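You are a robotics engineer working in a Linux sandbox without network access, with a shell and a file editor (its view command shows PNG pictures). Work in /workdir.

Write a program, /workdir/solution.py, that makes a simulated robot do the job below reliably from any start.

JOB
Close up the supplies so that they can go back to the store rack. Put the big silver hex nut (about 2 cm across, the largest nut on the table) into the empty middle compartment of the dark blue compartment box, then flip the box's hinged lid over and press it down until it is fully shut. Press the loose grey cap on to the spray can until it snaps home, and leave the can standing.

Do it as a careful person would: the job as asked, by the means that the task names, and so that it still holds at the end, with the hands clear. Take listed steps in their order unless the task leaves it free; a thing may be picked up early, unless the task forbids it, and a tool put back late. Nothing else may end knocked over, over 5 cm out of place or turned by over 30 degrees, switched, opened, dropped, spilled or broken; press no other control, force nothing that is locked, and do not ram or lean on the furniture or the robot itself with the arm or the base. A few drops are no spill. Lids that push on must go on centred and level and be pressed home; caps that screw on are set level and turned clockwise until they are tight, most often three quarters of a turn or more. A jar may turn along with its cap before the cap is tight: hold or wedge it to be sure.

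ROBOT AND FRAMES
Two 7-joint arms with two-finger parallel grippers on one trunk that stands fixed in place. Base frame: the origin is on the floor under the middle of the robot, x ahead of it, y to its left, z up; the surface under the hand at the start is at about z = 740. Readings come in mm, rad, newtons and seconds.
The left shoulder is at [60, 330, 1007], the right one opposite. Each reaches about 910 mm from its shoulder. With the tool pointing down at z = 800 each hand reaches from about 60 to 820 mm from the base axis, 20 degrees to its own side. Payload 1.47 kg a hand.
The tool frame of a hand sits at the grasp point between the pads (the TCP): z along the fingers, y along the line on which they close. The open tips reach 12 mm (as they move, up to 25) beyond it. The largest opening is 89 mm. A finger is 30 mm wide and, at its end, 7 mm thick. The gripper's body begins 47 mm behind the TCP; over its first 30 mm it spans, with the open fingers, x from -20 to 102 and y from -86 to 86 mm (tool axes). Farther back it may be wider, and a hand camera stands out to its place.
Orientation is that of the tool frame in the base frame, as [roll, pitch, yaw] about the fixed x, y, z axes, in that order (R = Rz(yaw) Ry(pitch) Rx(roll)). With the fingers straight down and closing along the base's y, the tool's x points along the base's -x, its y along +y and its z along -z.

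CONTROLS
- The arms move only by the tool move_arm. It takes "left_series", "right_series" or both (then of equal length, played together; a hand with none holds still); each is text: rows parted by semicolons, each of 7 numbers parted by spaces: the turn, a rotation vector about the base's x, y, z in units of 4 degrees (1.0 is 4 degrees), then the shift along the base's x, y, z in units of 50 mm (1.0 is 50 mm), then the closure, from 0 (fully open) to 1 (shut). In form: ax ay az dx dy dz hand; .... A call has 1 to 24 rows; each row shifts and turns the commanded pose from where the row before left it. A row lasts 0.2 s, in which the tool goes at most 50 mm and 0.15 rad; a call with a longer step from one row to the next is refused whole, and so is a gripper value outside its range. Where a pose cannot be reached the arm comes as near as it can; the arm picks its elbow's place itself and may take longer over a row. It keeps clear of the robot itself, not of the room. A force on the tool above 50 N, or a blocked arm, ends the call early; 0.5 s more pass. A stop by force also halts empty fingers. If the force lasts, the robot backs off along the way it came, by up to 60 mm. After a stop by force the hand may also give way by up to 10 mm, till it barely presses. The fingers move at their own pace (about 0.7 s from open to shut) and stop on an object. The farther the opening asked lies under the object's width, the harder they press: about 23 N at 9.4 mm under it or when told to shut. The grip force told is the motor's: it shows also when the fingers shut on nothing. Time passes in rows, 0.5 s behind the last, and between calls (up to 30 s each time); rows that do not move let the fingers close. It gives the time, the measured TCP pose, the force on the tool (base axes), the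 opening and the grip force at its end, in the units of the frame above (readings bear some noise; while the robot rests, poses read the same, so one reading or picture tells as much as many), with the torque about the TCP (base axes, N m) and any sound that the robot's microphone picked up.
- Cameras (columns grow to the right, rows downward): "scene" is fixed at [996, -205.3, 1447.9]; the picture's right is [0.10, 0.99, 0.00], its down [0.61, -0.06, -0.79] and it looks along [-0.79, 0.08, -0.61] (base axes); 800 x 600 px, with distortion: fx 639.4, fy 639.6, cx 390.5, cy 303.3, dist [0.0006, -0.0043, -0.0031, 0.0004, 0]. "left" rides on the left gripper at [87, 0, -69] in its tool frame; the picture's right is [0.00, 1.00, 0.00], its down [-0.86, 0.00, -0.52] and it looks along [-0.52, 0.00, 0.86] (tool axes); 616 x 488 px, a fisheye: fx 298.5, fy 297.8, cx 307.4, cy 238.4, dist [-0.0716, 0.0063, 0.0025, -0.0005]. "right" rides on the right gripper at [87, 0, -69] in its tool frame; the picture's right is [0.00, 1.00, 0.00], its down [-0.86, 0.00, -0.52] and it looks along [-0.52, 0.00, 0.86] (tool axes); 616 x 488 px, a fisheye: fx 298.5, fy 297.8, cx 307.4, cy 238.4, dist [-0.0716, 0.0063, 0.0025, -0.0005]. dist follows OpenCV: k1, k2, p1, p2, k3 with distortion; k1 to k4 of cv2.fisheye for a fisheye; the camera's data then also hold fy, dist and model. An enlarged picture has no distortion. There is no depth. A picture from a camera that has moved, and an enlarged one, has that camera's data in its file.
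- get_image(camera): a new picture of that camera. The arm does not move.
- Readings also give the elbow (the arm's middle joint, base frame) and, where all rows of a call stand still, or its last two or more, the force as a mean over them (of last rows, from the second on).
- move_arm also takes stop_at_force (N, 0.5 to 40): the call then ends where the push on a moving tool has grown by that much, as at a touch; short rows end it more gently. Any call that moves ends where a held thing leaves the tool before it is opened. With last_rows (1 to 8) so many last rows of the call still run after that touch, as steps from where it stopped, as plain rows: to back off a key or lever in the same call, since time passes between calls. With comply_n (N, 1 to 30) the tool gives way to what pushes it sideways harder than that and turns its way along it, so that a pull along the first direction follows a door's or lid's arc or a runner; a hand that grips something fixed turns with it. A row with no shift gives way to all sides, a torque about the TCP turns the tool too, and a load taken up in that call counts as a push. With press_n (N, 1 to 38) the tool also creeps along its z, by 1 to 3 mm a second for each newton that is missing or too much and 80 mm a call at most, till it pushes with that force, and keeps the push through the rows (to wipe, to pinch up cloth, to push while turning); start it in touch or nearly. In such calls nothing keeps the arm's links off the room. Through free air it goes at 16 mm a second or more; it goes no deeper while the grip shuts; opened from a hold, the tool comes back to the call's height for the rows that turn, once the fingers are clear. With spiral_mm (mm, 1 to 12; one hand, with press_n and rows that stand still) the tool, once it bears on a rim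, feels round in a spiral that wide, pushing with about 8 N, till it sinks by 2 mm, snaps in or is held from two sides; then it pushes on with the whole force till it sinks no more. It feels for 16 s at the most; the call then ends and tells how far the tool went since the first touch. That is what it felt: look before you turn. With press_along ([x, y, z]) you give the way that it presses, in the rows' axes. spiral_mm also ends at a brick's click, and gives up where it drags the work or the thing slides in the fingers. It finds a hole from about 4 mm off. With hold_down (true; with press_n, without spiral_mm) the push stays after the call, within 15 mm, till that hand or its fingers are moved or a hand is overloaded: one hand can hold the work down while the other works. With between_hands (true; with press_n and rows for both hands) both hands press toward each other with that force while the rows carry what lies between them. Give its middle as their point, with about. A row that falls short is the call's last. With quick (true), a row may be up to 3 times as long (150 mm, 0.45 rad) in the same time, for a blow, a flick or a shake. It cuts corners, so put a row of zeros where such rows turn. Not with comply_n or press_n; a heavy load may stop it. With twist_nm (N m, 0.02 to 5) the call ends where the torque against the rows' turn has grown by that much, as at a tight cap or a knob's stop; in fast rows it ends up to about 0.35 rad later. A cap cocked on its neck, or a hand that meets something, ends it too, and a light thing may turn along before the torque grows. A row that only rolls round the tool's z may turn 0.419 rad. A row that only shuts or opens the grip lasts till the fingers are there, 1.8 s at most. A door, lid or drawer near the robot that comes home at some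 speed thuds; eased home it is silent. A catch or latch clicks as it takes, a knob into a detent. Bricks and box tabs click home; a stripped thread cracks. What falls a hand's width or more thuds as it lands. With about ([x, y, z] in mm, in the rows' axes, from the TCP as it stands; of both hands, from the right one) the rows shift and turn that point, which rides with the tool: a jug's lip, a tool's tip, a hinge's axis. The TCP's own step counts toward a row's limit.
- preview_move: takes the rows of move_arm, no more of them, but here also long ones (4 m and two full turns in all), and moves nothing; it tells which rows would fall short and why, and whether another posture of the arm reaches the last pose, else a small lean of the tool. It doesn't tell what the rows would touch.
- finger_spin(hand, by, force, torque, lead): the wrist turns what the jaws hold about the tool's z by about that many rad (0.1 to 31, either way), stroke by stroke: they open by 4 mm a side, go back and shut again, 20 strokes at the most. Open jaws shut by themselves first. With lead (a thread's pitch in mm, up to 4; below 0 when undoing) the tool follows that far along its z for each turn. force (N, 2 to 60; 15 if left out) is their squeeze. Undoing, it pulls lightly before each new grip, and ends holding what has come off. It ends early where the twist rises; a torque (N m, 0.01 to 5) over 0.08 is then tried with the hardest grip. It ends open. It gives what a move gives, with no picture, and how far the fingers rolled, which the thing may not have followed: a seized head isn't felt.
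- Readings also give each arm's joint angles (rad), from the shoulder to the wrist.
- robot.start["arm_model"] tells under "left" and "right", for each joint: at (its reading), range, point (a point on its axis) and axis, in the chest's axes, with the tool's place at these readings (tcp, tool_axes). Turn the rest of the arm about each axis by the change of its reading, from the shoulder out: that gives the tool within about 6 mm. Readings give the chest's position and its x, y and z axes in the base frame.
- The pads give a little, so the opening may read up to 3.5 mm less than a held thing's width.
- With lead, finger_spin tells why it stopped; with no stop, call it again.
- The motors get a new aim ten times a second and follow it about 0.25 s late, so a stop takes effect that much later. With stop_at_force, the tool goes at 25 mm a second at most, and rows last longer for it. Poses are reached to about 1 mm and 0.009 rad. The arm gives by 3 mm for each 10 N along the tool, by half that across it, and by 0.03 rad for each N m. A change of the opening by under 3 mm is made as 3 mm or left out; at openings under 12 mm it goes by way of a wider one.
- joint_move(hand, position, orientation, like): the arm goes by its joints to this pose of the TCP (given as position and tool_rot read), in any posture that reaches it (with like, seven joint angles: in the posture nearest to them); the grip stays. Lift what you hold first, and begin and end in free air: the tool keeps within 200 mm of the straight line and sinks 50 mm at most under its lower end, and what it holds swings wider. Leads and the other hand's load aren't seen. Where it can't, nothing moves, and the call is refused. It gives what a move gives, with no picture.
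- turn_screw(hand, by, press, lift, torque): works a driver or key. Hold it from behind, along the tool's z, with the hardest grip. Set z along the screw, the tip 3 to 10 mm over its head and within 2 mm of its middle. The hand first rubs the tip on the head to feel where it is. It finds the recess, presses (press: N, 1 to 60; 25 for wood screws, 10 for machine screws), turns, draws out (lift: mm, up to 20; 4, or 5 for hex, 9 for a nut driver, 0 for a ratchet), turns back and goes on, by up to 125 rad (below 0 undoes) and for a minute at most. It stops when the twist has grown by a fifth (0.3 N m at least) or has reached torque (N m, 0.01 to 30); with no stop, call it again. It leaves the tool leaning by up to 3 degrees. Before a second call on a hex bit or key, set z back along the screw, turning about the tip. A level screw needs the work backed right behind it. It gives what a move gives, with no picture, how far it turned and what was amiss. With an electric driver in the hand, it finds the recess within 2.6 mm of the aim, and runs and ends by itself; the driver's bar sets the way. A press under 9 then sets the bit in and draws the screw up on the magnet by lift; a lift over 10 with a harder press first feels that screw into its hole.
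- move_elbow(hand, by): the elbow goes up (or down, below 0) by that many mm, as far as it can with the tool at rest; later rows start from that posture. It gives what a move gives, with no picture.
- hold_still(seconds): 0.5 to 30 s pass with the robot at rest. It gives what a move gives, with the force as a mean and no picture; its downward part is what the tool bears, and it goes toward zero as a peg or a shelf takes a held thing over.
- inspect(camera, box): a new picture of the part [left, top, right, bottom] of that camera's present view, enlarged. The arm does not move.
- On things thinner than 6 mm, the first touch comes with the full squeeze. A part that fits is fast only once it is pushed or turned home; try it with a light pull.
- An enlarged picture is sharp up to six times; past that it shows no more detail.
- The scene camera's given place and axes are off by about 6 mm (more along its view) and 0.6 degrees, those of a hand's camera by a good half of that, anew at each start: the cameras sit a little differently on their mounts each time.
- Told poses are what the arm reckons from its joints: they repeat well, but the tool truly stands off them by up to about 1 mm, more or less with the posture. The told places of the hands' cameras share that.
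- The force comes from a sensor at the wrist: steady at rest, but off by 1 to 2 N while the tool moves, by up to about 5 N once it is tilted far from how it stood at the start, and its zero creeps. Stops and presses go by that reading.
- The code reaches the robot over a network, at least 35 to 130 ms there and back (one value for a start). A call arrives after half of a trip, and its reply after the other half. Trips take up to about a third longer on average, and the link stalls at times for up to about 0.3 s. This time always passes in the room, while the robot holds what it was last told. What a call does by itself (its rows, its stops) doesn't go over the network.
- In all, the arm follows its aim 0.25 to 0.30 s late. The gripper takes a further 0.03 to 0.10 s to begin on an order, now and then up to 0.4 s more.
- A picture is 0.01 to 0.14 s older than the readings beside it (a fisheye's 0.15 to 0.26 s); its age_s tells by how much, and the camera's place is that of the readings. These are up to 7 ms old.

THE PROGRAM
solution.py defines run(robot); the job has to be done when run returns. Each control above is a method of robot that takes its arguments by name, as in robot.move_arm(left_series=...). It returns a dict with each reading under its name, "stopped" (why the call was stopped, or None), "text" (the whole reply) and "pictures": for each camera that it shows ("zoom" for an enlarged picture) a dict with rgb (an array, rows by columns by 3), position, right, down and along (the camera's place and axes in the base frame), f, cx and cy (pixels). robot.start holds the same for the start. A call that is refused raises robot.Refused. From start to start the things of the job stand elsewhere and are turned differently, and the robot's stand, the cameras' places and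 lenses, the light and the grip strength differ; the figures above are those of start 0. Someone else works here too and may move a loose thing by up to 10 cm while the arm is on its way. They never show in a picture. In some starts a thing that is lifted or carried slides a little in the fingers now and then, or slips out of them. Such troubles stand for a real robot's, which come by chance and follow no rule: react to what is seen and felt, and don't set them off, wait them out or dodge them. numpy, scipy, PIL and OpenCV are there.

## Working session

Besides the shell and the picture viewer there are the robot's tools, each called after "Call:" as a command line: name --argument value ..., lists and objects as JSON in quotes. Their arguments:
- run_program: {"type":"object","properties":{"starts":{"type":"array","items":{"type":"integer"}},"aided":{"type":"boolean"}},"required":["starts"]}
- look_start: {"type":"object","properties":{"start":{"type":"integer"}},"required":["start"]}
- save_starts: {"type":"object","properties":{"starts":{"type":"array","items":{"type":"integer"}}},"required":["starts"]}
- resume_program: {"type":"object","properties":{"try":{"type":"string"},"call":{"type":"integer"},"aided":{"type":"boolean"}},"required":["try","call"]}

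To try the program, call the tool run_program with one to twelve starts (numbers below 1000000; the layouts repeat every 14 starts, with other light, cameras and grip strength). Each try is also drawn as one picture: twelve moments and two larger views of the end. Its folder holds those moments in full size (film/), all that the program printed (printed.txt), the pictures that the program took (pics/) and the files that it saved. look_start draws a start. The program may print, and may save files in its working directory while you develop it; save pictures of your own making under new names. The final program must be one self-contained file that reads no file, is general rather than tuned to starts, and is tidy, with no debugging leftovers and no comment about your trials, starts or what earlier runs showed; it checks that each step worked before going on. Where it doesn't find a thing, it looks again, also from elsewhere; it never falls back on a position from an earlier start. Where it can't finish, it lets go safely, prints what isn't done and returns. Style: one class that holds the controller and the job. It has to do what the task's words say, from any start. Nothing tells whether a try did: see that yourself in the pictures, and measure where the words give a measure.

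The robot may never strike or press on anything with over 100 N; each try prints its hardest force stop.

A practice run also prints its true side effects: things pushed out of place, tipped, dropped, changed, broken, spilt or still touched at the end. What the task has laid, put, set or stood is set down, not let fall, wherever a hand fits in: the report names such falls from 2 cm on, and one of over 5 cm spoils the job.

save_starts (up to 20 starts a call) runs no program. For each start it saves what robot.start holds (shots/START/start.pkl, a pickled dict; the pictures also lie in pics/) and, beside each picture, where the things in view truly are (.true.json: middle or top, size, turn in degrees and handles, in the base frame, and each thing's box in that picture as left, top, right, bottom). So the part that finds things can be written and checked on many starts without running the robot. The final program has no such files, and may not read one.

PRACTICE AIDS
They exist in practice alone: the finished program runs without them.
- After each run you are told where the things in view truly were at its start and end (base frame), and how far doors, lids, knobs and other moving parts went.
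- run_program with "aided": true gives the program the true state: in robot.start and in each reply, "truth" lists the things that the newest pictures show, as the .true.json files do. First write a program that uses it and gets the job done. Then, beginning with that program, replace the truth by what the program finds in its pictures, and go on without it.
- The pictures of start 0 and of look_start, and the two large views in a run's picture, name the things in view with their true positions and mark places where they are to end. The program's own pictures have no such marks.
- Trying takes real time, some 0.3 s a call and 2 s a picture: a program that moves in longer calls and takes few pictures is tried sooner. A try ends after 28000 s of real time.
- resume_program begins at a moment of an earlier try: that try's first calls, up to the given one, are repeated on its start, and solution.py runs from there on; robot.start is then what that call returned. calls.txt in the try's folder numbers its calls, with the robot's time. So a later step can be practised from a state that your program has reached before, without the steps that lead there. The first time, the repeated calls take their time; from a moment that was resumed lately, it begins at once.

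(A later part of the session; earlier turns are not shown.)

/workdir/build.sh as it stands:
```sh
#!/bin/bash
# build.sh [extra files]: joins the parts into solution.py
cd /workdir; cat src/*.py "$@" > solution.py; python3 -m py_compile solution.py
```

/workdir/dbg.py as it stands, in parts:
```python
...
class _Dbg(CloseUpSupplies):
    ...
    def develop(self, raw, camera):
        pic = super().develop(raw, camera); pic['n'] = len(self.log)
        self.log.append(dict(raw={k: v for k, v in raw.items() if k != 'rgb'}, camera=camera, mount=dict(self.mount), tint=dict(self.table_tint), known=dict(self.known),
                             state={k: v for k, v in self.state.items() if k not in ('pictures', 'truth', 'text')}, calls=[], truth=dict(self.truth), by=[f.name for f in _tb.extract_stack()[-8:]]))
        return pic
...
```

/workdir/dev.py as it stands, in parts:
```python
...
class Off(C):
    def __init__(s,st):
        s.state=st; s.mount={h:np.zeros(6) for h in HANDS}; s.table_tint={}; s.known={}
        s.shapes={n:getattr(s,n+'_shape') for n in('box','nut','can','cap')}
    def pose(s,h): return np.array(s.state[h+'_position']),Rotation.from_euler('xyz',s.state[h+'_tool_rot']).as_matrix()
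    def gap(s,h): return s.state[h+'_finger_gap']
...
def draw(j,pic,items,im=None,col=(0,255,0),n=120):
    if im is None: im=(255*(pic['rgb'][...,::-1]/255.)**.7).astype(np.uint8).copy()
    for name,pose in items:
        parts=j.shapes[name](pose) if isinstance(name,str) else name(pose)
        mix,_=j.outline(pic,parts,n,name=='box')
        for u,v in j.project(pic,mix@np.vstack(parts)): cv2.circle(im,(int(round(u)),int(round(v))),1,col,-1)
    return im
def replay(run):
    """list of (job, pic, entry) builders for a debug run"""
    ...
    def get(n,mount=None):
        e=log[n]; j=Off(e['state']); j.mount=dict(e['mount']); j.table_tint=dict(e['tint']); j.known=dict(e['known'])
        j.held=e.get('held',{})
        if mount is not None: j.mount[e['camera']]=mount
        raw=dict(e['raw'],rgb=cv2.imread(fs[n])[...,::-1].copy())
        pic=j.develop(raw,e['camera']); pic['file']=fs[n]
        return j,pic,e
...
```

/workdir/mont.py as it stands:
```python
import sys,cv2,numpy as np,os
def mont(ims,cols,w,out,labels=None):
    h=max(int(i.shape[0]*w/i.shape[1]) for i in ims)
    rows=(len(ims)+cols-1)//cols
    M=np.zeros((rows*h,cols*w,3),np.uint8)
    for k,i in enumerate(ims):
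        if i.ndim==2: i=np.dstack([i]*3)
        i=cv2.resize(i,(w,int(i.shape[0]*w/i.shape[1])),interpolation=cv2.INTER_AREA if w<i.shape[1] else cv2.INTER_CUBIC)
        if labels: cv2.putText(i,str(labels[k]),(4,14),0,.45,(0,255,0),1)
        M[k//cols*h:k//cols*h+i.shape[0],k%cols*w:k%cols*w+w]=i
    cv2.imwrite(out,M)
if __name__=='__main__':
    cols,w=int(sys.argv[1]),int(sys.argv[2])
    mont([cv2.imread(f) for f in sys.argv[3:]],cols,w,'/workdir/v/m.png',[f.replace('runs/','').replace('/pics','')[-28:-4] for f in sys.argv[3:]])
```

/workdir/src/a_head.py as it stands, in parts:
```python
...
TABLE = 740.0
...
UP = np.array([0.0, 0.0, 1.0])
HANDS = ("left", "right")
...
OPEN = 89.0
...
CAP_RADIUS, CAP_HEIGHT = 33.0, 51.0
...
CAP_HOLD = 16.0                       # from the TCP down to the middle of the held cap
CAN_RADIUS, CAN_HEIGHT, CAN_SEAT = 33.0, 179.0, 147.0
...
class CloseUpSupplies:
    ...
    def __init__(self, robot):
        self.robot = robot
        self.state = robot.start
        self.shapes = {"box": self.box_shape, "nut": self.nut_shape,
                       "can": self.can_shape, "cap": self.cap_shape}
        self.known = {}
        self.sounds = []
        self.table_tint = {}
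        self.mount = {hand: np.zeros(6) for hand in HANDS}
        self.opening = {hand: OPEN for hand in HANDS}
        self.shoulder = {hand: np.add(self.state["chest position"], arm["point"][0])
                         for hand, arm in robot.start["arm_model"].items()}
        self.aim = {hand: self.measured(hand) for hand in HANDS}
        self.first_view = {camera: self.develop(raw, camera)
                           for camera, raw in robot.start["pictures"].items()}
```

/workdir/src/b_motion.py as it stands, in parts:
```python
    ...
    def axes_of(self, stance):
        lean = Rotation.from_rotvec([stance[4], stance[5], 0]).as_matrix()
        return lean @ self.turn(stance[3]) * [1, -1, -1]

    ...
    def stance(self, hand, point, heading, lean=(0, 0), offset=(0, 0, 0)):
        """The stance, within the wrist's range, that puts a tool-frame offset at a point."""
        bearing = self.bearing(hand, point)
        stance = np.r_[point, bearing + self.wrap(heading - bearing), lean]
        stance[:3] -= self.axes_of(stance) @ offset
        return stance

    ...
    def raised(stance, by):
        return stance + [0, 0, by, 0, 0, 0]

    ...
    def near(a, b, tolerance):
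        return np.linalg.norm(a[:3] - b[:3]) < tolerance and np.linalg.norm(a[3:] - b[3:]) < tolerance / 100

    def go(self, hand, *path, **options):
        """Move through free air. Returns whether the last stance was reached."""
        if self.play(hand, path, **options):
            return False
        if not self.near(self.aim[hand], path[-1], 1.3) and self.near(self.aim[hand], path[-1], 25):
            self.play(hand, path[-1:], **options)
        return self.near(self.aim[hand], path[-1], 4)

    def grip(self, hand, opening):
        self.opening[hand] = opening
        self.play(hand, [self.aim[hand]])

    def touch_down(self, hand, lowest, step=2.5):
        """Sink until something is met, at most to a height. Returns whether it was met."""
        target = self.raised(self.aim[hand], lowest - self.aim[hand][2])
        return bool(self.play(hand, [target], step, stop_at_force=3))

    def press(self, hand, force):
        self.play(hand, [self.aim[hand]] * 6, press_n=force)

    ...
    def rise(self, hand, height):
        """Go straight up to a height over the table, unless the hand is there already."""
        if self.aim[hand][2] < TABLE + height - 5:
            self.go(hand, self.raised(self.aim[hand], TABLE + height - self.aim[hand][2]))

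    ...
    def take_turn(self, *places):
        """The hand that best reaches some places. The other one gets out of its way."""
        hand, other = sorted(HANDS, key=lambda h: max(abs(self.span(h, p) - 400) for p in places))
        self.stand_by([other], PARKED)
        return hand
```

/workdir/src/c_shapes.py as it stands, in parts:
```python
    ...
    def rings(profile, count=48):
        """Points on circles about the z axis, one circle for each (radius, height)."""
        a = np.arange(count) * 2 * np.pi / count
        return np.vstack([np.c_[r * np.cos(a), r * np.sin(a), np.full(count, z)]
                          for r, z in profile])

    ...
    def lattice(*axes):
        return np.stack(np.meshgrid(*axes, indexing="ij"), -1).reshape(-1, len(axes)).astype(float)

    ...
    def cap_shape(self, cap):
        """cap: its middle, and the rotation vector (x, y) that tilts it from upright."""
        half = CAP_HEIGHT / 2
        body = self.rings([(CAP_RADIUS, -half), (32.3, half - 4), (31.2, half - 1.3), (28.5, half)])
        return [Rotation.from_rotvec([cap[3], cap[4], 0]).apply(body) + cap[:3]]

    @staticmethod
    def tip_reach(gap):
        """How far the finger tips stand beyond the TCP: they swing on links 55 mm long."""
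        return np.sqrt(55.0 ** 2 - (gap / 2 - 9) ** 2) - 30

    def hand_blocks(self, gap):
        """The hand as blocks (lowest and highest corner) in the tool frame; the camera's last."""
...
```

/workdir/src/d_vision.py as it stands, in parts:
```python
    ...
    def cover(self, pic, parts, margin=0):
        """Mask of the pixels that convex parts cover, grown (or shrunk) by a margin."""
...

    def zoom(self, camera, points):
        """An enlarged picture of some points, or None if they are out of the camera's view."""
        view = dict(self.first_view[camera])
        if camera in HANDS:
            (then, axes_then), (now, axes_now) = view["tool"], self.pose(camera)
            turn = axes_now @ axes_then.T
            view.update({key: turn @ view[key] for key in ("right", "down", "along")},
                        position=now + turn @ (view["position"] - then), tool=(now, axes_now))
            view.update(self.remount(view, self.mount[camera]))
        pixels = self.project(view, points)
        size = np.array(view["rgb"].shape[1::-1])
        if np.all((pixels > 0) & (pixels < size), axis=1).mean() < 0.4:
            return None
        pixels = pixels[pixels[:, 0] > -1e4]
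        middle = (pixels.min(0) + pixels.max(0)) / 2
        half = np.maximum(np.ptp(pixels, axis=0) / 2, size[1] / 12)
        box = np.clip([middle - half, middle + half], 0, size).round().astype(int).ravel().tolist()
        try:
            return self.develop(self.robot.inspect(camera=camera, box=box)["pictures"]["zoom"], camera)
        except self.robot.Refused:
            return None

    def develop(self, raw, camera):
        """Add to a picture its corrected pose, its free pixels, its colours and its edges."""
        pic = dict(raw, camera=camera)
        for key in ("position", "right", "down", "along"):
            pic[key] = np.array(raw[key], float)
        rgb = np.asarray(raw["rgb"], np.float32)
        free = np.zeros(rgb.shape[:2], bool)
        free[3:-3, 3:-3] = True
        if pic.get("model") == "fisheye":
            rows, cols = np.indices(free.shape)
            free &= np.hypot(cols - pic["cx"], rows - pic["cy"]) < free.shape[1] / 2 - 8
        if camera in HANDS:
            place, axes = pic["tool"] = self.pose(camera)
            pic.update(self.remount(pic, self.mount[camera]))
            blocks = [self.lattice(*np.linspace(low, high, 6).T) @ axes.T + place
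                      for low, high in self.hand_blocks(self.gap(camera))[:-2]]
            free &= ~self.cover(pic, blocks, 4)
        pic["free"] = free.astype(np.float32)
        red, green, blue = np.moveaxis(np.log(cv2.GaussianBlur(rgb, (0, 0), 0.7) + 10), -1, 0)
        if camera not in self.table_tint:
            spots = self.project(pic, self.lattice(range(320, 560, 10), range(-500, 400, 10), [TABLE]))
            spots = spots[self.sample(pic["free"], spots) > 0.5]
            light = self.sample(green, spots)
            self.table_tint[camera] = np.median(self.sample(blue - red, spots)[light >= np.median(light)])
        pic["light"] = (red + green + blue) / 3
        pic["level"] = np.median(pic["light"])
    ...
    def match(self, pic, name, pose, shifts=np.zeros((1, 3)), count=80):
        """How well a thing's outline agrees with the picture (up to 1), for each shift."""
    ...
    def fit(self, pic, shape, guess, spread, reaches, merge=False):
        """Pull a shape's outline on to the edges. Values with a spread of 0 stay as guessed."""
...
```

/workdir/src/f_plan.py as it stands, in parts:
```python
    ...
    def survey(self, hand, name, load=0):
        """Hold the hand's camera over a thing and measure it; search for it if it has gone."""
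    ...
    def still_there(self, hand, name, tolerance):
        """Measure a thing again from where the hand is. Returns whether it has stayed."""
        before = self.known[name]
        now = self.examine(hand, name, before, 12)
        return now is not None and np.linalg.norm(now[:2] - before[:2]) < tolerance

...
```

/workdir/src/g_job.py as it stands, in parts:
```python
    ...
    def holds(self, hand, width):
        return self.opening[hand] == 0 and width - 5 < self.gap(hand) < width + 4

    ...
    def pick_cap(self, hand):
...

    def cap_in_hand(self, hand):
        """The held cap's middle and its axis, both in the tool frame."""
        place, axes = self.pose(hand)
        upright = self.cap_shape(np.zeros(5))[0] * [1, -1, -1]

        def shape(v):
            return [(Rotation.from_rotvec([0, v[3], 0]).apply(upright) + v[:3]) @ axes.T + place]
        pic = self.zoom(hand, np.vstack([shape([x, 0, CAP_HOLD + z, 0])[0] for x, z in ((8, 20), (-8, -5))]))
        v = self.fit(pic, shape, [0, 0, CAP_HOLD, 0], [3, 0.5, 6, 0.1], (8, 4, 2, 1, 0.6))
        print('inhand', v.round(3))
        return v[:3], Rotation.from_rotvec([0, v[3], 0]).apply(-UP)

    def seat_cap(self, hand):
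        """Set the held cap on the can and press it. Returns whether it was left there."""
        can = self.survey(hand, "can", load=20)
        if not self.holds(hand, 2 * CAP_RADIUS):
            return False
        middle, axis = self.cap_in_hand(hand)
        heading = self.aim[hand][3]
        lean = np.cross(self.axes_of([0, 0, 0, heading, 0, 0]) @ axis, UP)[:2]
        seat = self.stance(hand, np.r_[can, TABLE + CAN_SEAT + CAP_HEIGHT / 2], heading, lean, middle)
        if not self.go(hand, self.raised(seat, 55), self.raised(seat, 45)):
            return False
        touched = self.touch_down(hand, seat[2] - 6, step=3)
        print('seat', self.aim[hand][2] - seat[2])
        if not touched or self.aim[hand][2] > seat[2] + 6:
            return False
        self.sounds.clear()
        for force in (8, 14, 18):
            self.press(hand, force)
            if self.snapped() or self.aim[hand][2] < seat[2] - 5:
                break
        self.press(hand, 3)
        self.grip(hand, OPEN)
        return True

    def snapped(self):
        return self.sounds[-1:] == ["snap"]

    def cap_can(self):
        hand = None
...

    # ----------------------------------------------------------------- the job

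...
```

View /workdir/v/m.png

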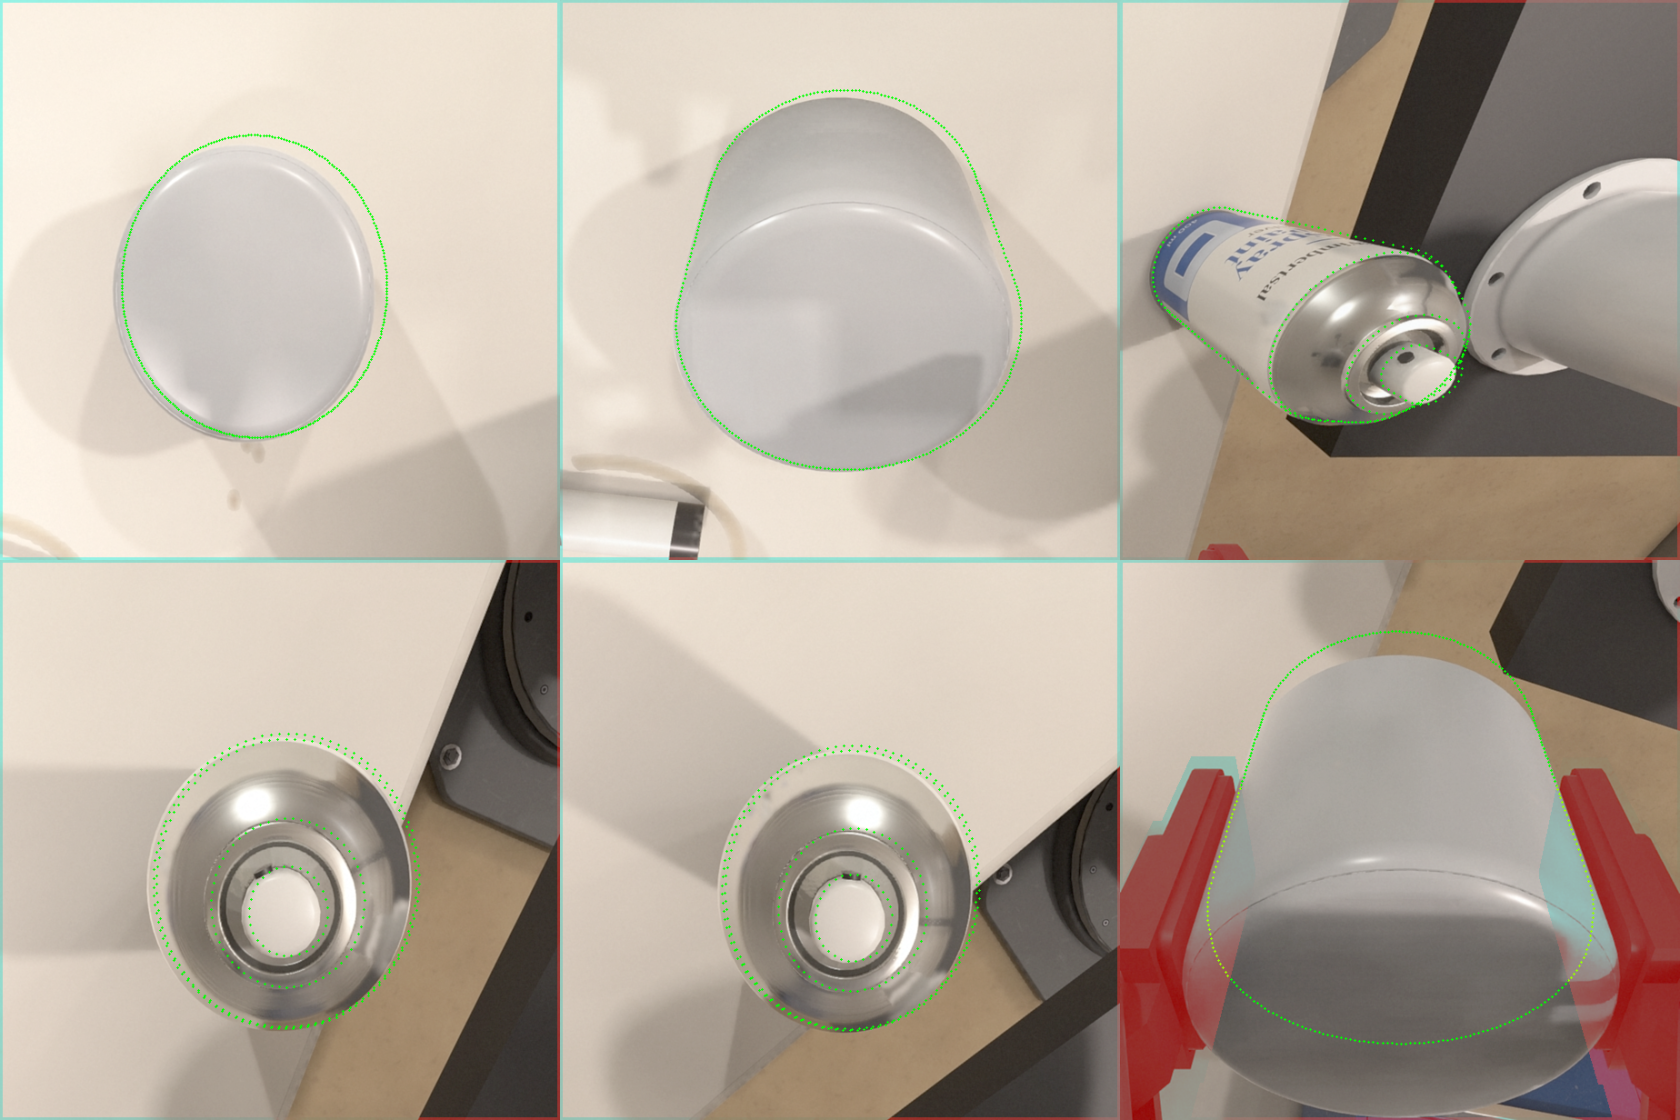

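```bash
cd /workdir; cat > t.py <<'EOF'
from dev import *
np.set_printoptions(precision=2,suppress=True)
log,get=replay('009')
for n in range(26,len(log)):
    e=log[n]; print(n,e['state']['time'],e['state']['left_position'],e['truth'])
EOF
python3 t.py; ls runs/009_start4 runs/009_start4/film; cat runs/009_start4/pics/088_zoom.json
```

```text
26 68.5 [423.4, 353.2, 984.8] {'nut': (388.0, -126.0, 748.0, 0.49, 0), 'can': (291.0, 325.0, 829.0, 0.77, 0), 'cap': (430.0, 280.0, 766.0, -1.57, 0)}
27 68.5 [423.4, 353.2, 984.8] {'nut': (388.0, -126.0, 748.0, 0.49, 0), 'can': (291.0, 325.0, 829.0, 0.77, 0), 'cap': (430.0, 280.0, 766.0, -1.57, 0)}
28 68.5 [423.4, 353.2, 984.8] {'nut': (388.0, -126.0, 748.0, 0.49, 0), 'can': (291.0, 325.0, 829.0, 0.77, 0), 'cap': (430.0, 280.0, 766.0, -1.57, 0)}
29 70.9 [432.6, 282.0, 836.1] {'nut': (388.0, -126.0, 748.0, 0.49, 0), 'can': (291.0, 325.0, 829.0, 0.77, 0), 'cap': (430.0, 280.0, 766.0, -1.57, 0)}
30 79.6 [268.9, 389.3, 1004.4] {'nut': (388.0, -126.0, 748.0, 0.49, 0), 'can': (291.0, 325.0, 829.0, 0.77, 0), 'cap': (269.0, 387.0, 1001.0, -1.03, 0)}
31 79.6 [268.9, 389.3, 1004.4] {'nut': (388.0, -126.0, 748.0, 0.49, 0), 'can': (291.0, 325.0, 829.0, 0.77, 0), 'cap': (269.0, 387.0, 1000.0, -1.03, 0)}
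32 88.5 [240.7, 368.9, 1006.0] {'nut': (388.0, -126.0, 748.0, 0.49, 0), 'can': (291.0, 325.0, 829.0, 0.77, 0), 'cap': (243.0, 367.0, 1006.0, -0.49, 2)}
33 88.5 [240.7, 368.9, 1006.0] {'nut': (388.0, -126.0, 748.0, 0.49, 0), 'can': (291.0, 325.0, 829.0, 0.77, 0), 'cap': (243.0, 367.0, 1006.0, -0.51, 2)}
34 97.8 [240.2, 370.0, 1005.2] {'nut': (388.0, -126.0, 748.0, 0.49, 0), 'can': (291.0, 325.0, 829.0, 0.77, 0), 'cap': (242.0, 368.0, 1006.0, -0.51, 2)}
35 97.8 [240.2, 370.0, 1005.2] {'nut': (388.0, -126.0, 748.0, 0.49, 0), 'can': (291.0, 325.0, 829.0, 0.77, 0), 'cap': (242.0, 368.0, 1006.0, -0.51, 2)}
36 106.5 [239.9, 370.5, 1005.0] {'nut': (388.0, -126.0, 748.0, 0.49, 0), 'can': (291.0, 325.0, 829.0, 0.77, 0), 'cap': (242.0, 369.0, 1006.0, -0.51, 2)}
37 106.5 [239.9, 370.5, 1005.0] {'nut': (388.0, -126.0, 748.0, 0.49, 0), 'can': (291.0, 325.0, 829.0, 0.77, 0), 'cap': (242.0, 368.0, 1006.0, -0.51, 2)}
38 114.2 [240.3, 370.2, 1004.6] {'nut': (388.0, -126.0, 748.0, 0.49, 0), 'can': (291.0, 325.0, 829.0, 0.77, 0), 'cap': (242.0, 368.0, 1006.0, -0.51, 2)}
39 114.2 [240.3, 370.2, 1004.6] {'nut': (388.0, -126.0, 748.0, 0.49, 0), 'can': (291.0, 325.0, 829.0, 0.77, 0), 'cap': (242.0, 368.0, 1006.0, -0.51, 2)}
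40 122.2 [239.5, 370.1, 1005.3] {'nut': (388.0, -126.0, 748.0, 0.49, 0), 'can': (291.0, 325.0, 829.0, 0.77, 0), 'cap': (241.0, 368.0, 1006.0, -0.51, 2)}
41 122.2 [239.5, 370.1, 1005.3] {'nut': (388.0, -126.0, 748.0, 0.49, 0), 'can': (291.0, 325.0, 829.0, 0.77, 0), 'cap': (241.0, 368.0, 1006.0, -0.51, 2)}
42 130.6 [239.7, 371.1, 1005.4] {'nut': (388.0, -126.0, 748.0, 0.49, 0), 'can': (291.0, 325.0, 829.0, 0.77, 0), 'cap': (242.0, 369.0, 1013.0, -0.51, 4)}
43 130.6 [239.7, 371.1, 1005.4] {'nut': (388.0, -126.0, 748.0, 0.49, 0), 'can': (291.0, 325.0, 829.0, 0.77, 0), 'cap': (242.0, 369.0, 1013.0, -0.51, 4)}
44 139.1 [239.7, 370.3, 1005.1] {'nut': (388.0, -126.0, 748.0, 0.49, 0), 'can': (291.0, 325.0, 829.0, 0.77, 0), 'cap': (241.0, 369.0, 1015.0, -0.51, 3)}
45 139.1 [239.7, 370.3, 1005.1] {'nut': (388.0, -126.0, 748.0, 0.49, 0), 'can': (291.0, 325.0, 829.0, 0.77, 0), 'cap': (241.0, 369.0, 1015.0, -0.51, 3)}
runs/009_start4:
calls.txt
film
film.png
log.pkl
pics
printed.txt
solution.py

runs/009_start4/film:
00_0s.png
01_13s.png
02_23s.png
03_36s.png
04_46s.png
05_60s.png
06_80s.png
07_91s.png
08_104s.png
09_120s.png
10_136s.png
11_147s.png
{"position": [297.6, 307.7, 1073.9], "right": [-0.9407, -0.3392, -0.0054], "down": [-0.293, 0.8042, 0.5172], "along": [-0.1711, 0.4881, -0.8559], "f": 631.3, "cx": 293.0, "cy": 133.4, "age_s": 0.216}
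```

```bash
cd /workdir; cat > t.py <<'EOF'
from dev import *
np.set_printoptions(precision=2,suppress=True,linewidth=200)
log,get=replay('009')
Off.hand_blocks=lambda s,g:np.zeros((2,2,3))
ims=[]
for n in range(31,46,2):
    j,pic,e=get(n)
    place,axes=j.pose('left')
    tr=(np.array(e['truth']['cap'][:3])-[0,0,.3]-place)@axes
    def shape(v):
        half=25.5
        body=j.rings([(33+v[4],half),(32.3+v[5],4-half+v[6]),(31.2+v[7],1.3-half),(28.5,-half)])
        seam=j.rings([(32.3+v[5],4-half+v[6])])
        return [(Rotation.from_rotvec([0,v[3],0]).apply(p)+v[:3])@axes.T+place for p in (body,seam)]
    j.shapes['held']=shape
    offs=j.lattice(np.arange(-15,15.1,1),[0],np.arange(-30,20.1,1))
    soft=dict(pic,edges=cv2.GaussianBlur(pic['edges'],(0,0),2.5))
    t0=time.time()
    best=[]
    for z in range(-14,36,4):
      for x in range(-12,13,4):
        for t in np.arange(-.24,.25,.12):
            o=j.lattice([-1.5,-.5,.5,1.5],[0],[-1.5,-.5,.5,1.5])
            sc=j.match(soft,'held',np.r_[x,0,z,t,0,0,0,0],o@axes.T); k=sc.argmax()
            best.append((sc[k],np.r_[o[k]+[x,0,z],t]))
    best.sort(key=lambda b:-b[0])
    v=j.fit(pic,shape,np.r_[best[0][1],0,0,0,0],[3,.5,3,.1,0,0,0,0],(2,1,.5))
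    w=j.fit(pic,shape,v,[3,.5,3,.1,0,1,2,1],(1,.5,.3))
    print(n,'true',tr,e['truth']['cap'][4],'coarse %.2f'%best[0][0],best[0][1],'fit',v[:4],'%.2f'%j.match(pic,'held',v,count=200)[0],'free',w,'%.2f'%j.match(pic,'held',w,count=200)[0],'%.1fs'%(time.time()-t0))
    ims.append(draw(j,pic,[(shape,w)],n=200))
mont(ims[:6],3,500,'v/m.png')
EOF
python3 t.py
```

```text
31 true [2.19 0.7  4.7 ] 0 coarse 0.39 [1.5 0.  3.5 0. ] fit [ 1.12 -0.22  3.8  -0.02] 0.58 free [ 1.34 -0.23  3.77 -0.03  0.   -0.22 -0.46 -0.11] 0.59 0.3s
33 true [ 2.98 -0.01  0.29] 2 coarse 0.37 [ 2.5  0.  -2.5  0. ] fit [ 2.03 -0.7  -1.48  0.01] 0.49 free [ 1.52 -0.7   0.65 -0.03  0.   -1.09 -3.1   1.26] 0.80 0.3s
35 true [ 2.66  0.38 -0.51] 2 coarse 0.36 [ 3.5  0.  -3.5  0. ] fit [ 2.33 -0.64 -2.1   0.01] 0.47 free [ 1.7  -0.72  0.26 -0.04  0.   -1.26 -3.04  1.11] 0.74 0.3s
37 true [ 3.21  0.58 -0.71] 2 coarse 0.35 [ 3.5  0.  -3.5  0. ] fit [ 2.86 -0.33 -2.86  0.01] 0.40 free [ 0.92 -0.79  0.8  -0.01  0.    0.21 -2.98  1.75] 0.63 0.3s
39 true [ 2.71  0.59 -1.11] 2 coarse 0.35 [ 2.5  0.  -3.5  0. ] fit [ 2.15 -0.83 -2.75  0.01] 0.49 free [ 1.58 -0.85 -0.48 -0.04  0.   -1.15 -3.13  1.21] 0.79 0.3s
41 true [ 2.5   0.65 -0.4 ] 2 coarse 0.34 [ 3.5  0.  -3.5  0. ] fit [ 2.28 -0.57 -2.14  0.01] 0.48 free [ 1.59 -0.66  0.32 -0.04  0.   -1.24 -3.22  1.15] 0.78 0.3s
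43 true [ 3.11  0.15 -7.3 ] 4 coarse 0.36 [ 2.5  0.  -7.5  0. ] fit [ 1.85 -0.95 -6.97 -0.  ] 0.55 free [ 0.34 -0.89 -3.89 -0.02  0.    0.38 -3.01  2.13] 0.69 0.3s
45 true [ 1.83  0.14 -9.6 ] 3 coarse 0.35 [  2.5   0.  -12.5   0. ] fit [  1.12  -0.66 -10.75   0.01] 0.53 free [-1.3  -0.78 -6.77  0.02  0.    1.55 -2.76  0.  ] 0.67 0.3s
```

View /workdir/v/m.png

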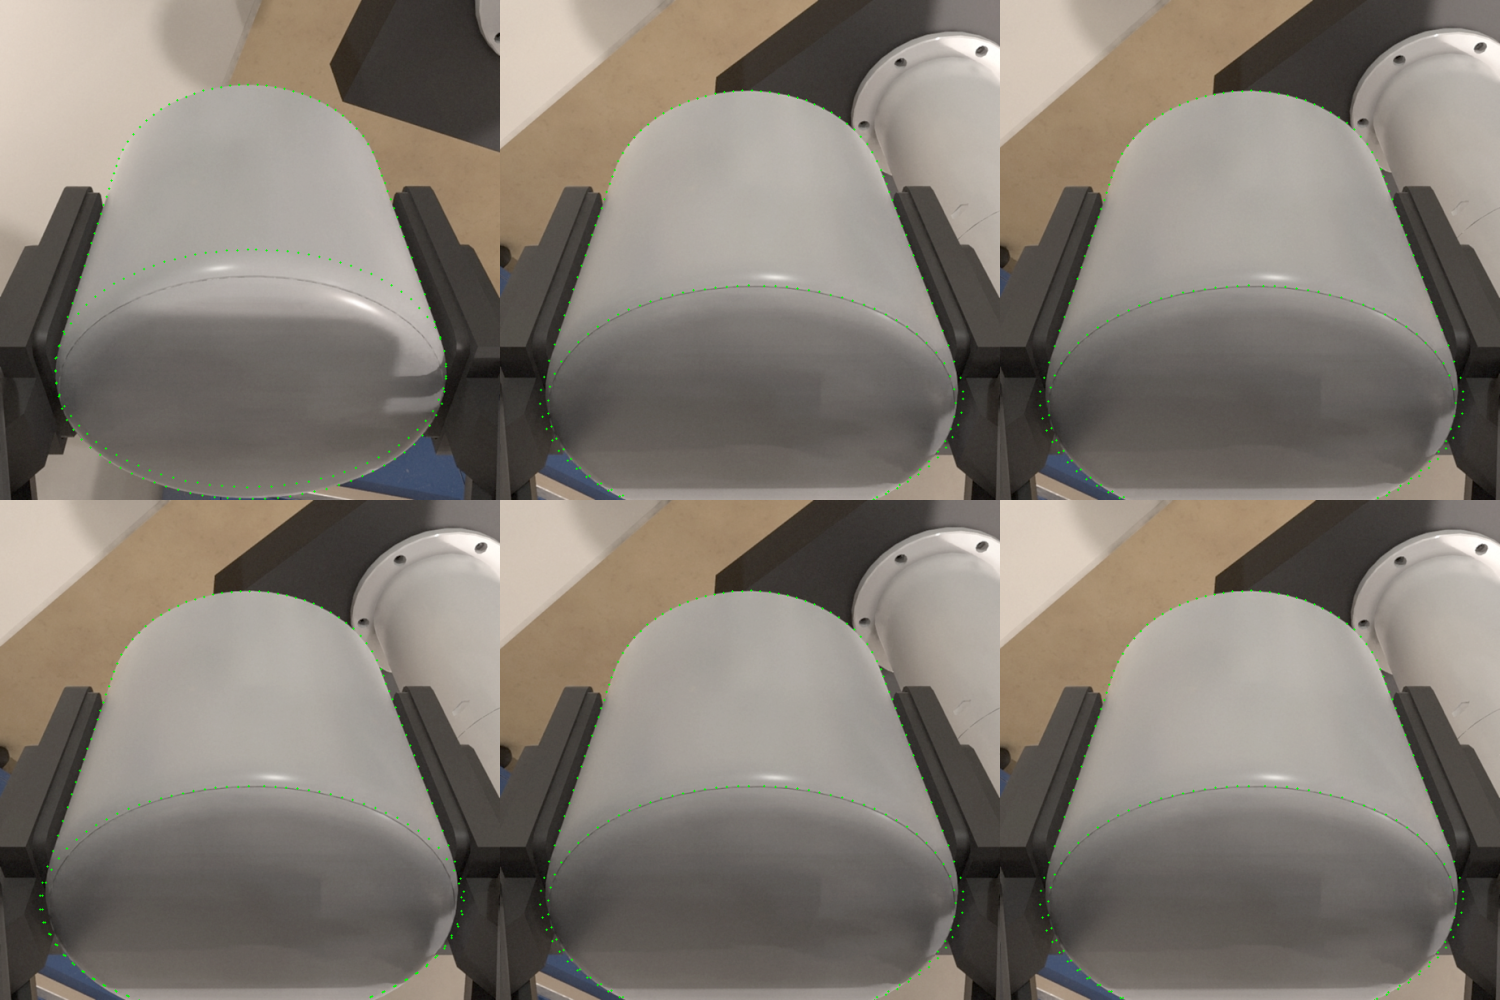

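```bash
cd /workdir; cat > t.py <<'EOF'
from dev import *
np.set_printoptions(precision=3,suppress=True,linewidth=200)
log,get=replay('009')
Off.hand_blocks=lambda s,g:np.zeros((2,2,3))
ims=[]
for n in [29]+list(range(31,46,2)):
    j,pic,e=get(n)
    place,axes=j.pose('left')
    tr=(np.array(e['truth']['cap'][:3])-[0,0,.3]-place)@axes
    def shape(v):
        half=25.5
        body=j.rings([(33+v[5],half),(32.3+v[6],3.5-half),(31.1+v[7],.9-half+v[8]),(28.5+v[9],-half+v[10])])
        seam=body[96:144]
        return [(Rotation.from_rotvec([v[4],v[3],0]).apply(p)+v[:3])@axes.T+place for p in (body,seam)]
    j.shapes['held']=shape
    v=j.fit(pic,shape,np.r_[tr-[1.2,1,0],np.zeros(8)],[3,1,3,.1,.03]+[0]*6,(2,1,.5,.3))
    w=j.fit(pic,shape,v,[3,1,3,.1,.03,0,.3,.3,.3,1,.3],(1,.5,.3))
    print(n,'true',tr.round(1),e['truth']['cap'][4],'fit',v[:5],'%.2f'%j.match(pic,'held',v,count=200)[0],'free',w,'%.2f'%j.match(pic,'held',w,count=200)[0])
    ims.append(draw(j,pic,[(shape,v)],n=200))
mont([ims[k] for k in (0,1,8)],3,616,'v/m.png')
EOF
python3 t.py
```

```text
29 true [ 2.4  2.  70.4] 0 fit [ 0.15   0.735 72.514  0.001  0.011] 0.85 free [-0.072  0.745 73.038  0.005  0.012  0.     0.155  0.189 -0.122  0.     0.   ] 0.85
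31 true [2.2 0.7 4.7] 0 fit [ 0.991 -0.234  4.03  -0.011  0.001] 0.84 free [ 1.117 -0.235  3.967 -0.017  0.001  0.    -0.062 -0.294 -0.076  0.     0.   ] 0.85
33 true [ 3.  -0.   0.3] 2 fit [ 1.706 -0.705  0.37  -0.037  0.003] 0.91 free [ 1.689 -0.703  0.496 -0.041  0.003  0.     0.043 -0.108 -0.217  0.     0.   ] 0.91
35 true [ 2.7  0.4 -0.5] 2 fit [ 1.662 -0.739  0.326 -0.037  0.002] 0.90 free [ 1.645 -0.733  0.466 -0.042  0.002  0.     0.041 -0.11  -0.231  0.     0.   ] 0.90
37 true [ 3.2  0.6 -0.7] 2 fit [ 1.721 -0.835 -0.089 -0.039  0.001] 0.91 free [ 1.699 -0.829  0.051 -0.043  0.001  0.     0.045 -0.101 -0.249  0.     0.   ] 0.91
39 true [ 2.7  0.6 -1.1] 2 fit [ 1.708 -0.854 -0.669 -0.038  0.002] 0.90 free [ 1.7   -0.849 -0.55  -0.042  0.002  0.     0.039 -0.116 -0.221  0.     0.   ] 0.90
41 true [ 2.5  0.7 -0.4] 2 fit [ 1.64  -0.672  0.202 -0.036  0.002] 0.91 free [ 1.618 -0.666  0.34  -0.04   0.002  0.     0.049 -0.098 -0.229  0.     0.   ] 0.91
43 true [ 3.1  0.1 -7.3] 4 fit [ 1.498 -0.835 -6.113 -0.011 -0.004] 0.49 free [-0.261 -0.872 -3.23   0.005  0.004  0.     1.42   0.756 -1.398  0.     0.   ] 0.69
45 true [ 1.8  0.1 -9.6] 3 fit [ 0.679 -0.807 -9.795 -0.005 -0.001] 0.52 free [-0.346 -0.808 -7.978 -0.01   0.002  0.     0.853 -0.018 -1.7    0.     0.   ] 0.65
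```

View /workdir/v/m.png

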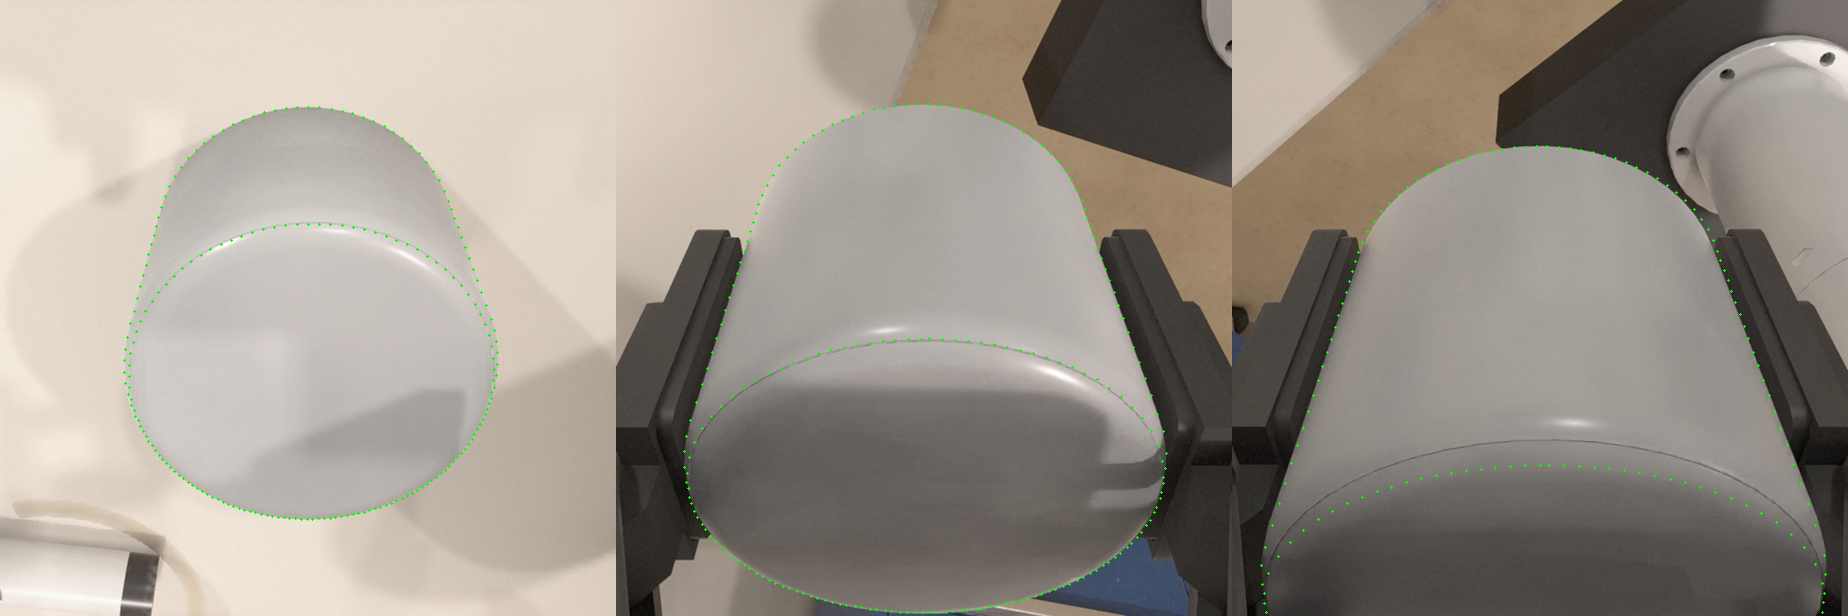

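```bash
cd /workdir; python3 - <<'EOF'
import re
def sub(f,a,b):
    s=open(f).read(); assert s.count(a)==1,(f,a,s.count(a)); open(f,'w').write(s.replace(a,b))
sub('src/c_shapes.py','''        body = self.rings([(CAP_RADIUS, -half), (32.3, half - 4), (31.2, half - 1.3), (28.5, half)])
        return [Rotation.from_rotvec([cap[3], cap[4], 0]).apply(body) + cap[:3]]
''','''        body = self.rings([(CAP_RADIUS, -half), (32.3, half - 3.5), (31, half - 0.8), (28.5, half)])
        return [Rotation.from_rotvec([cap[3], cap[4], 0]).apply(body) + cap[:3]]

    def near_cap_shape(self, cap):
        """The cap with the seam round its top, which shows only from close by."""
        body = self.cap_shape(cap)[0]
        return [body, body[96:144]]
''')
sub('src/a_head.py','''"can": self.can_shape, "cap": self.cap_shape}''','''"can": self.can_shape, "cap": self.cap_shape, "near cap": self.near_cap_shape}''')
sub('src/d_vision.py','def zoom(self, camera, points):','def zoom(self, camera, points, masked=True):')
sub('src/d_vision.py','["pictures"]["zoom"], camera)','["pictures"]["zoom"], camera, masked)')
sub('src/d_vision.py','def develop(self, raw, camera):','def develop(self, raw, camera, masked=True):')
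sub('src/d_vision.py','''            blocks = [self.lattice(*np.linspace(low, high, 6).T) @ axes.T + place
                      for low, high in self.hand_blocks(self.gap(camera))[:-2]]
            free &= ~self.cover(pic, blocks, 4)
''','''            parts = [self.lattice(*np.linspace(low, high, 6).T)
                     for low, high in self.hand_blocks(self.gap(camera))[:-2]]
            if self.holds(camera, 2 * CAP_RADIUS):
                parts.append(self.held_cap)
            if masked:
                free &= ~self.cover(pic, [part @ axes.T + place for part in parts], 4)
''')
sub('src/a_head.py','''        self.sounds = []
''','''        self.held_cap = self.cap_shape([0, 0, CAP_HOLD, 0, 0])[0]
        self.sounds = []
''')
s=open('src/g_job.py').read()
a=s.index('    def cap_in_hand'); b=s.index('    # ----------------------------------------------------------------- the job')
s=s[:a]+'''    def cap_in_hand(self, hand):
        """The held cap's middle and its axis, both in the tool frame."""
        place, axes = self.pose(hand)

        def pose(v):
            axis = axes @ Rotation.from_rotvec([0, v[3], 0]).apply(-UP)
            return np.r_[place + axes @ v[:3], Rotation.align_vectors([axis], [UP])[0].as_rotvec()[:2]]
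        pic = self.zoom(hand, self.lattice([-40, 40], [-34, 34], [-36, 60]) @ axes.T + place, masked=False)
        soft = dict(pic, edges=cv2.GaussianBlur(pic["edges"], (0, 0), 1.5))
        slides = self.lattice(np.arange(-16, 17), [0], np.arange(-20, 40))
        tilts = np.arange(-0.4, 0.41, 0.04)
        scores = np.zeros((len(tilts), len(slides)))
        for k, tilt in enumerate(tilts):
            for centre in self.lattice([-11, 0, 11], [0], range(-15, 40, 10)):
                close = np.abs(slides - centre).max(1) <= 5
                scores[k, close] = self.match(soft, "near cap", pose(np.r_[centre, tilt]), (slides[close] - centre) @ axes.T)
        fits = [self.fit(pic, lambda v: self.near_cap_shape(pose(v)), np.r_[slides[scores[k].argmax()], tilts[k]],
                         [3, 1, 3, 0.1], (1.5, 0.8, 0.4)) for k in np.argsort(-scores.max(1))[:4]]
        v = max(fits, key=lambda v: self.match(pic, "near cap", pose(v), count=200)[0])
        print('inhand', v.round(3), pose(v), self.match(pic, "near cap", pose(v), count=200), getattr(self, 'truth', {}).get('cap'))
        self.held_cap = (self.cap_shape(pose(v))[0] - place) @ axes
        return v[:3], Rotation.from_rotvec([0, v[3], 0]).apply(-UP)

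    def set_cap_on(self, hand):
        """Set the held cap on the can. Returns whether it was left there."""
        self.survey(hand, "can", load=20)
        heading = self.aim[hand][3]
        for _ in range(4):
            if not self.holds(hand, 2 * CAP_RADIUS):
                return False
            middle, axis = self.cap_in_hand(hand)
            lean = np.cross(self.axes_of([0, 0, 0, heading, 0, 0]) @ axis, UP)[:2]
            can = self.known["can"]
            seat = self.stance(hand, np.r_[can, TABLE + CAN_SEAT + CAP_HEIGHT / 2], heading, lean, middle)
            if self.near(self.aim[hand], self.raised(seat, 42), 2):
                break
            self.go(hand, self.raised(seat, 52), self.raised(seat, 42))
        else:
            return False
        if not self.still_there(hand, "can", 4):
            return False
        self.known["can"] = can
        touched = self.touch_down(hand, seat[2] - 14, step=3)
        print('seat', self.aim[hand][2] - seat[2])
        if not touched or self.aim[hand][2] > seat[2] + 6:
            return False
        self.press(hand, 4)
        self.grip(hand, OPEN)
        return True

    def snapped(self):
        return self.sounds[-1:] == ["snap"]

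    def press_cap(self, hand):
        top = np.r_[self.known["can"], TABLE + CAN_SEAT + CAP_HEIGHT]
        home = self.stance(hand, top, self.aim[hand][3], offset=(0, 0, self.tip_reach(0)))
        self.grip(hand, 0)
        self.go(hand, self.raised(home, 14))
        self.touch_down(hand, home[2] - 4)
        print('top', self.aim[hand][2] - home[2])
        for force in (10, 15, 20, 26):
            self.press(hand, force)
            if self.snapped():
                break
        self.go(hand, self.raised(home, 14))
        self.touch_down(hand, home[2] - 4)
        print('top', self.aim[hand][2] - home[2])
        self.rise(hand, 265)

    def cap_can(self):
        hand = None
        for _ in range(8):
            if not (hand and self.holds(hand, 2 * CAP_RADIUS)):
                hand = self.take_turn(self.known["cap"], self.known["can"])
                self.survey(hand, "cap")
                self.pick_cap(hand)
            seated = self.holds(hand, 2 * CAP_RADIUS) and self.set_cap_on(hand)
            self.rise(hand, 265)
            if seated:
                self.press_cap(hand)
                if self.snapped():
                    return
                raise RuntimeError("no snap")
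        raise RuntimeError("too many tries")

'''+s[b:]
open('src/g_job.py','w').write(s)
sub('dbg.py','''    def develop(self, raw, camera):
        pic = super().develop(raw, camera);''','''    def develop(self, raw, camera, masked=True):
        pic = super().develop(raw, camera, masked);''')
sub('dbg.py','known=dict(self.known),','known=dict(self.known), masked=masked, opening=dict(self.opening), held=self.held_cap,')
sub('dev.py',"j.held=e.get('held',{})","j.held_cap=e.get('held'); j.opening=e.get('opening',j.opening)")
sub('dev.py',"pic=j.develop(raw,e['camera'])","pic=j.develop(raw,e['camera'],e.get('masked',True))")
sub('dev.py',"s.shapes={n:getattr(s,n+'_shape') for n in('box','nut','can','cap')}","s.shapes={n:getattr(s,n.replace(' ','_')+'_shape') for n in('box','nut','can','cap','near cap')}; s.opening={h:OPEN for h in HANDS}")
EOF
cat > ed.py <<'EOF'
def sub(f,a,b):
    f='/workdir/'+f; s=open(f).read(); assert s.count(a)==1,(f,a,s.count(a)); open(f,'w').write(s.replace(a,b))
EOF
./build.sh dbg.py
```

```text
(no output)
```

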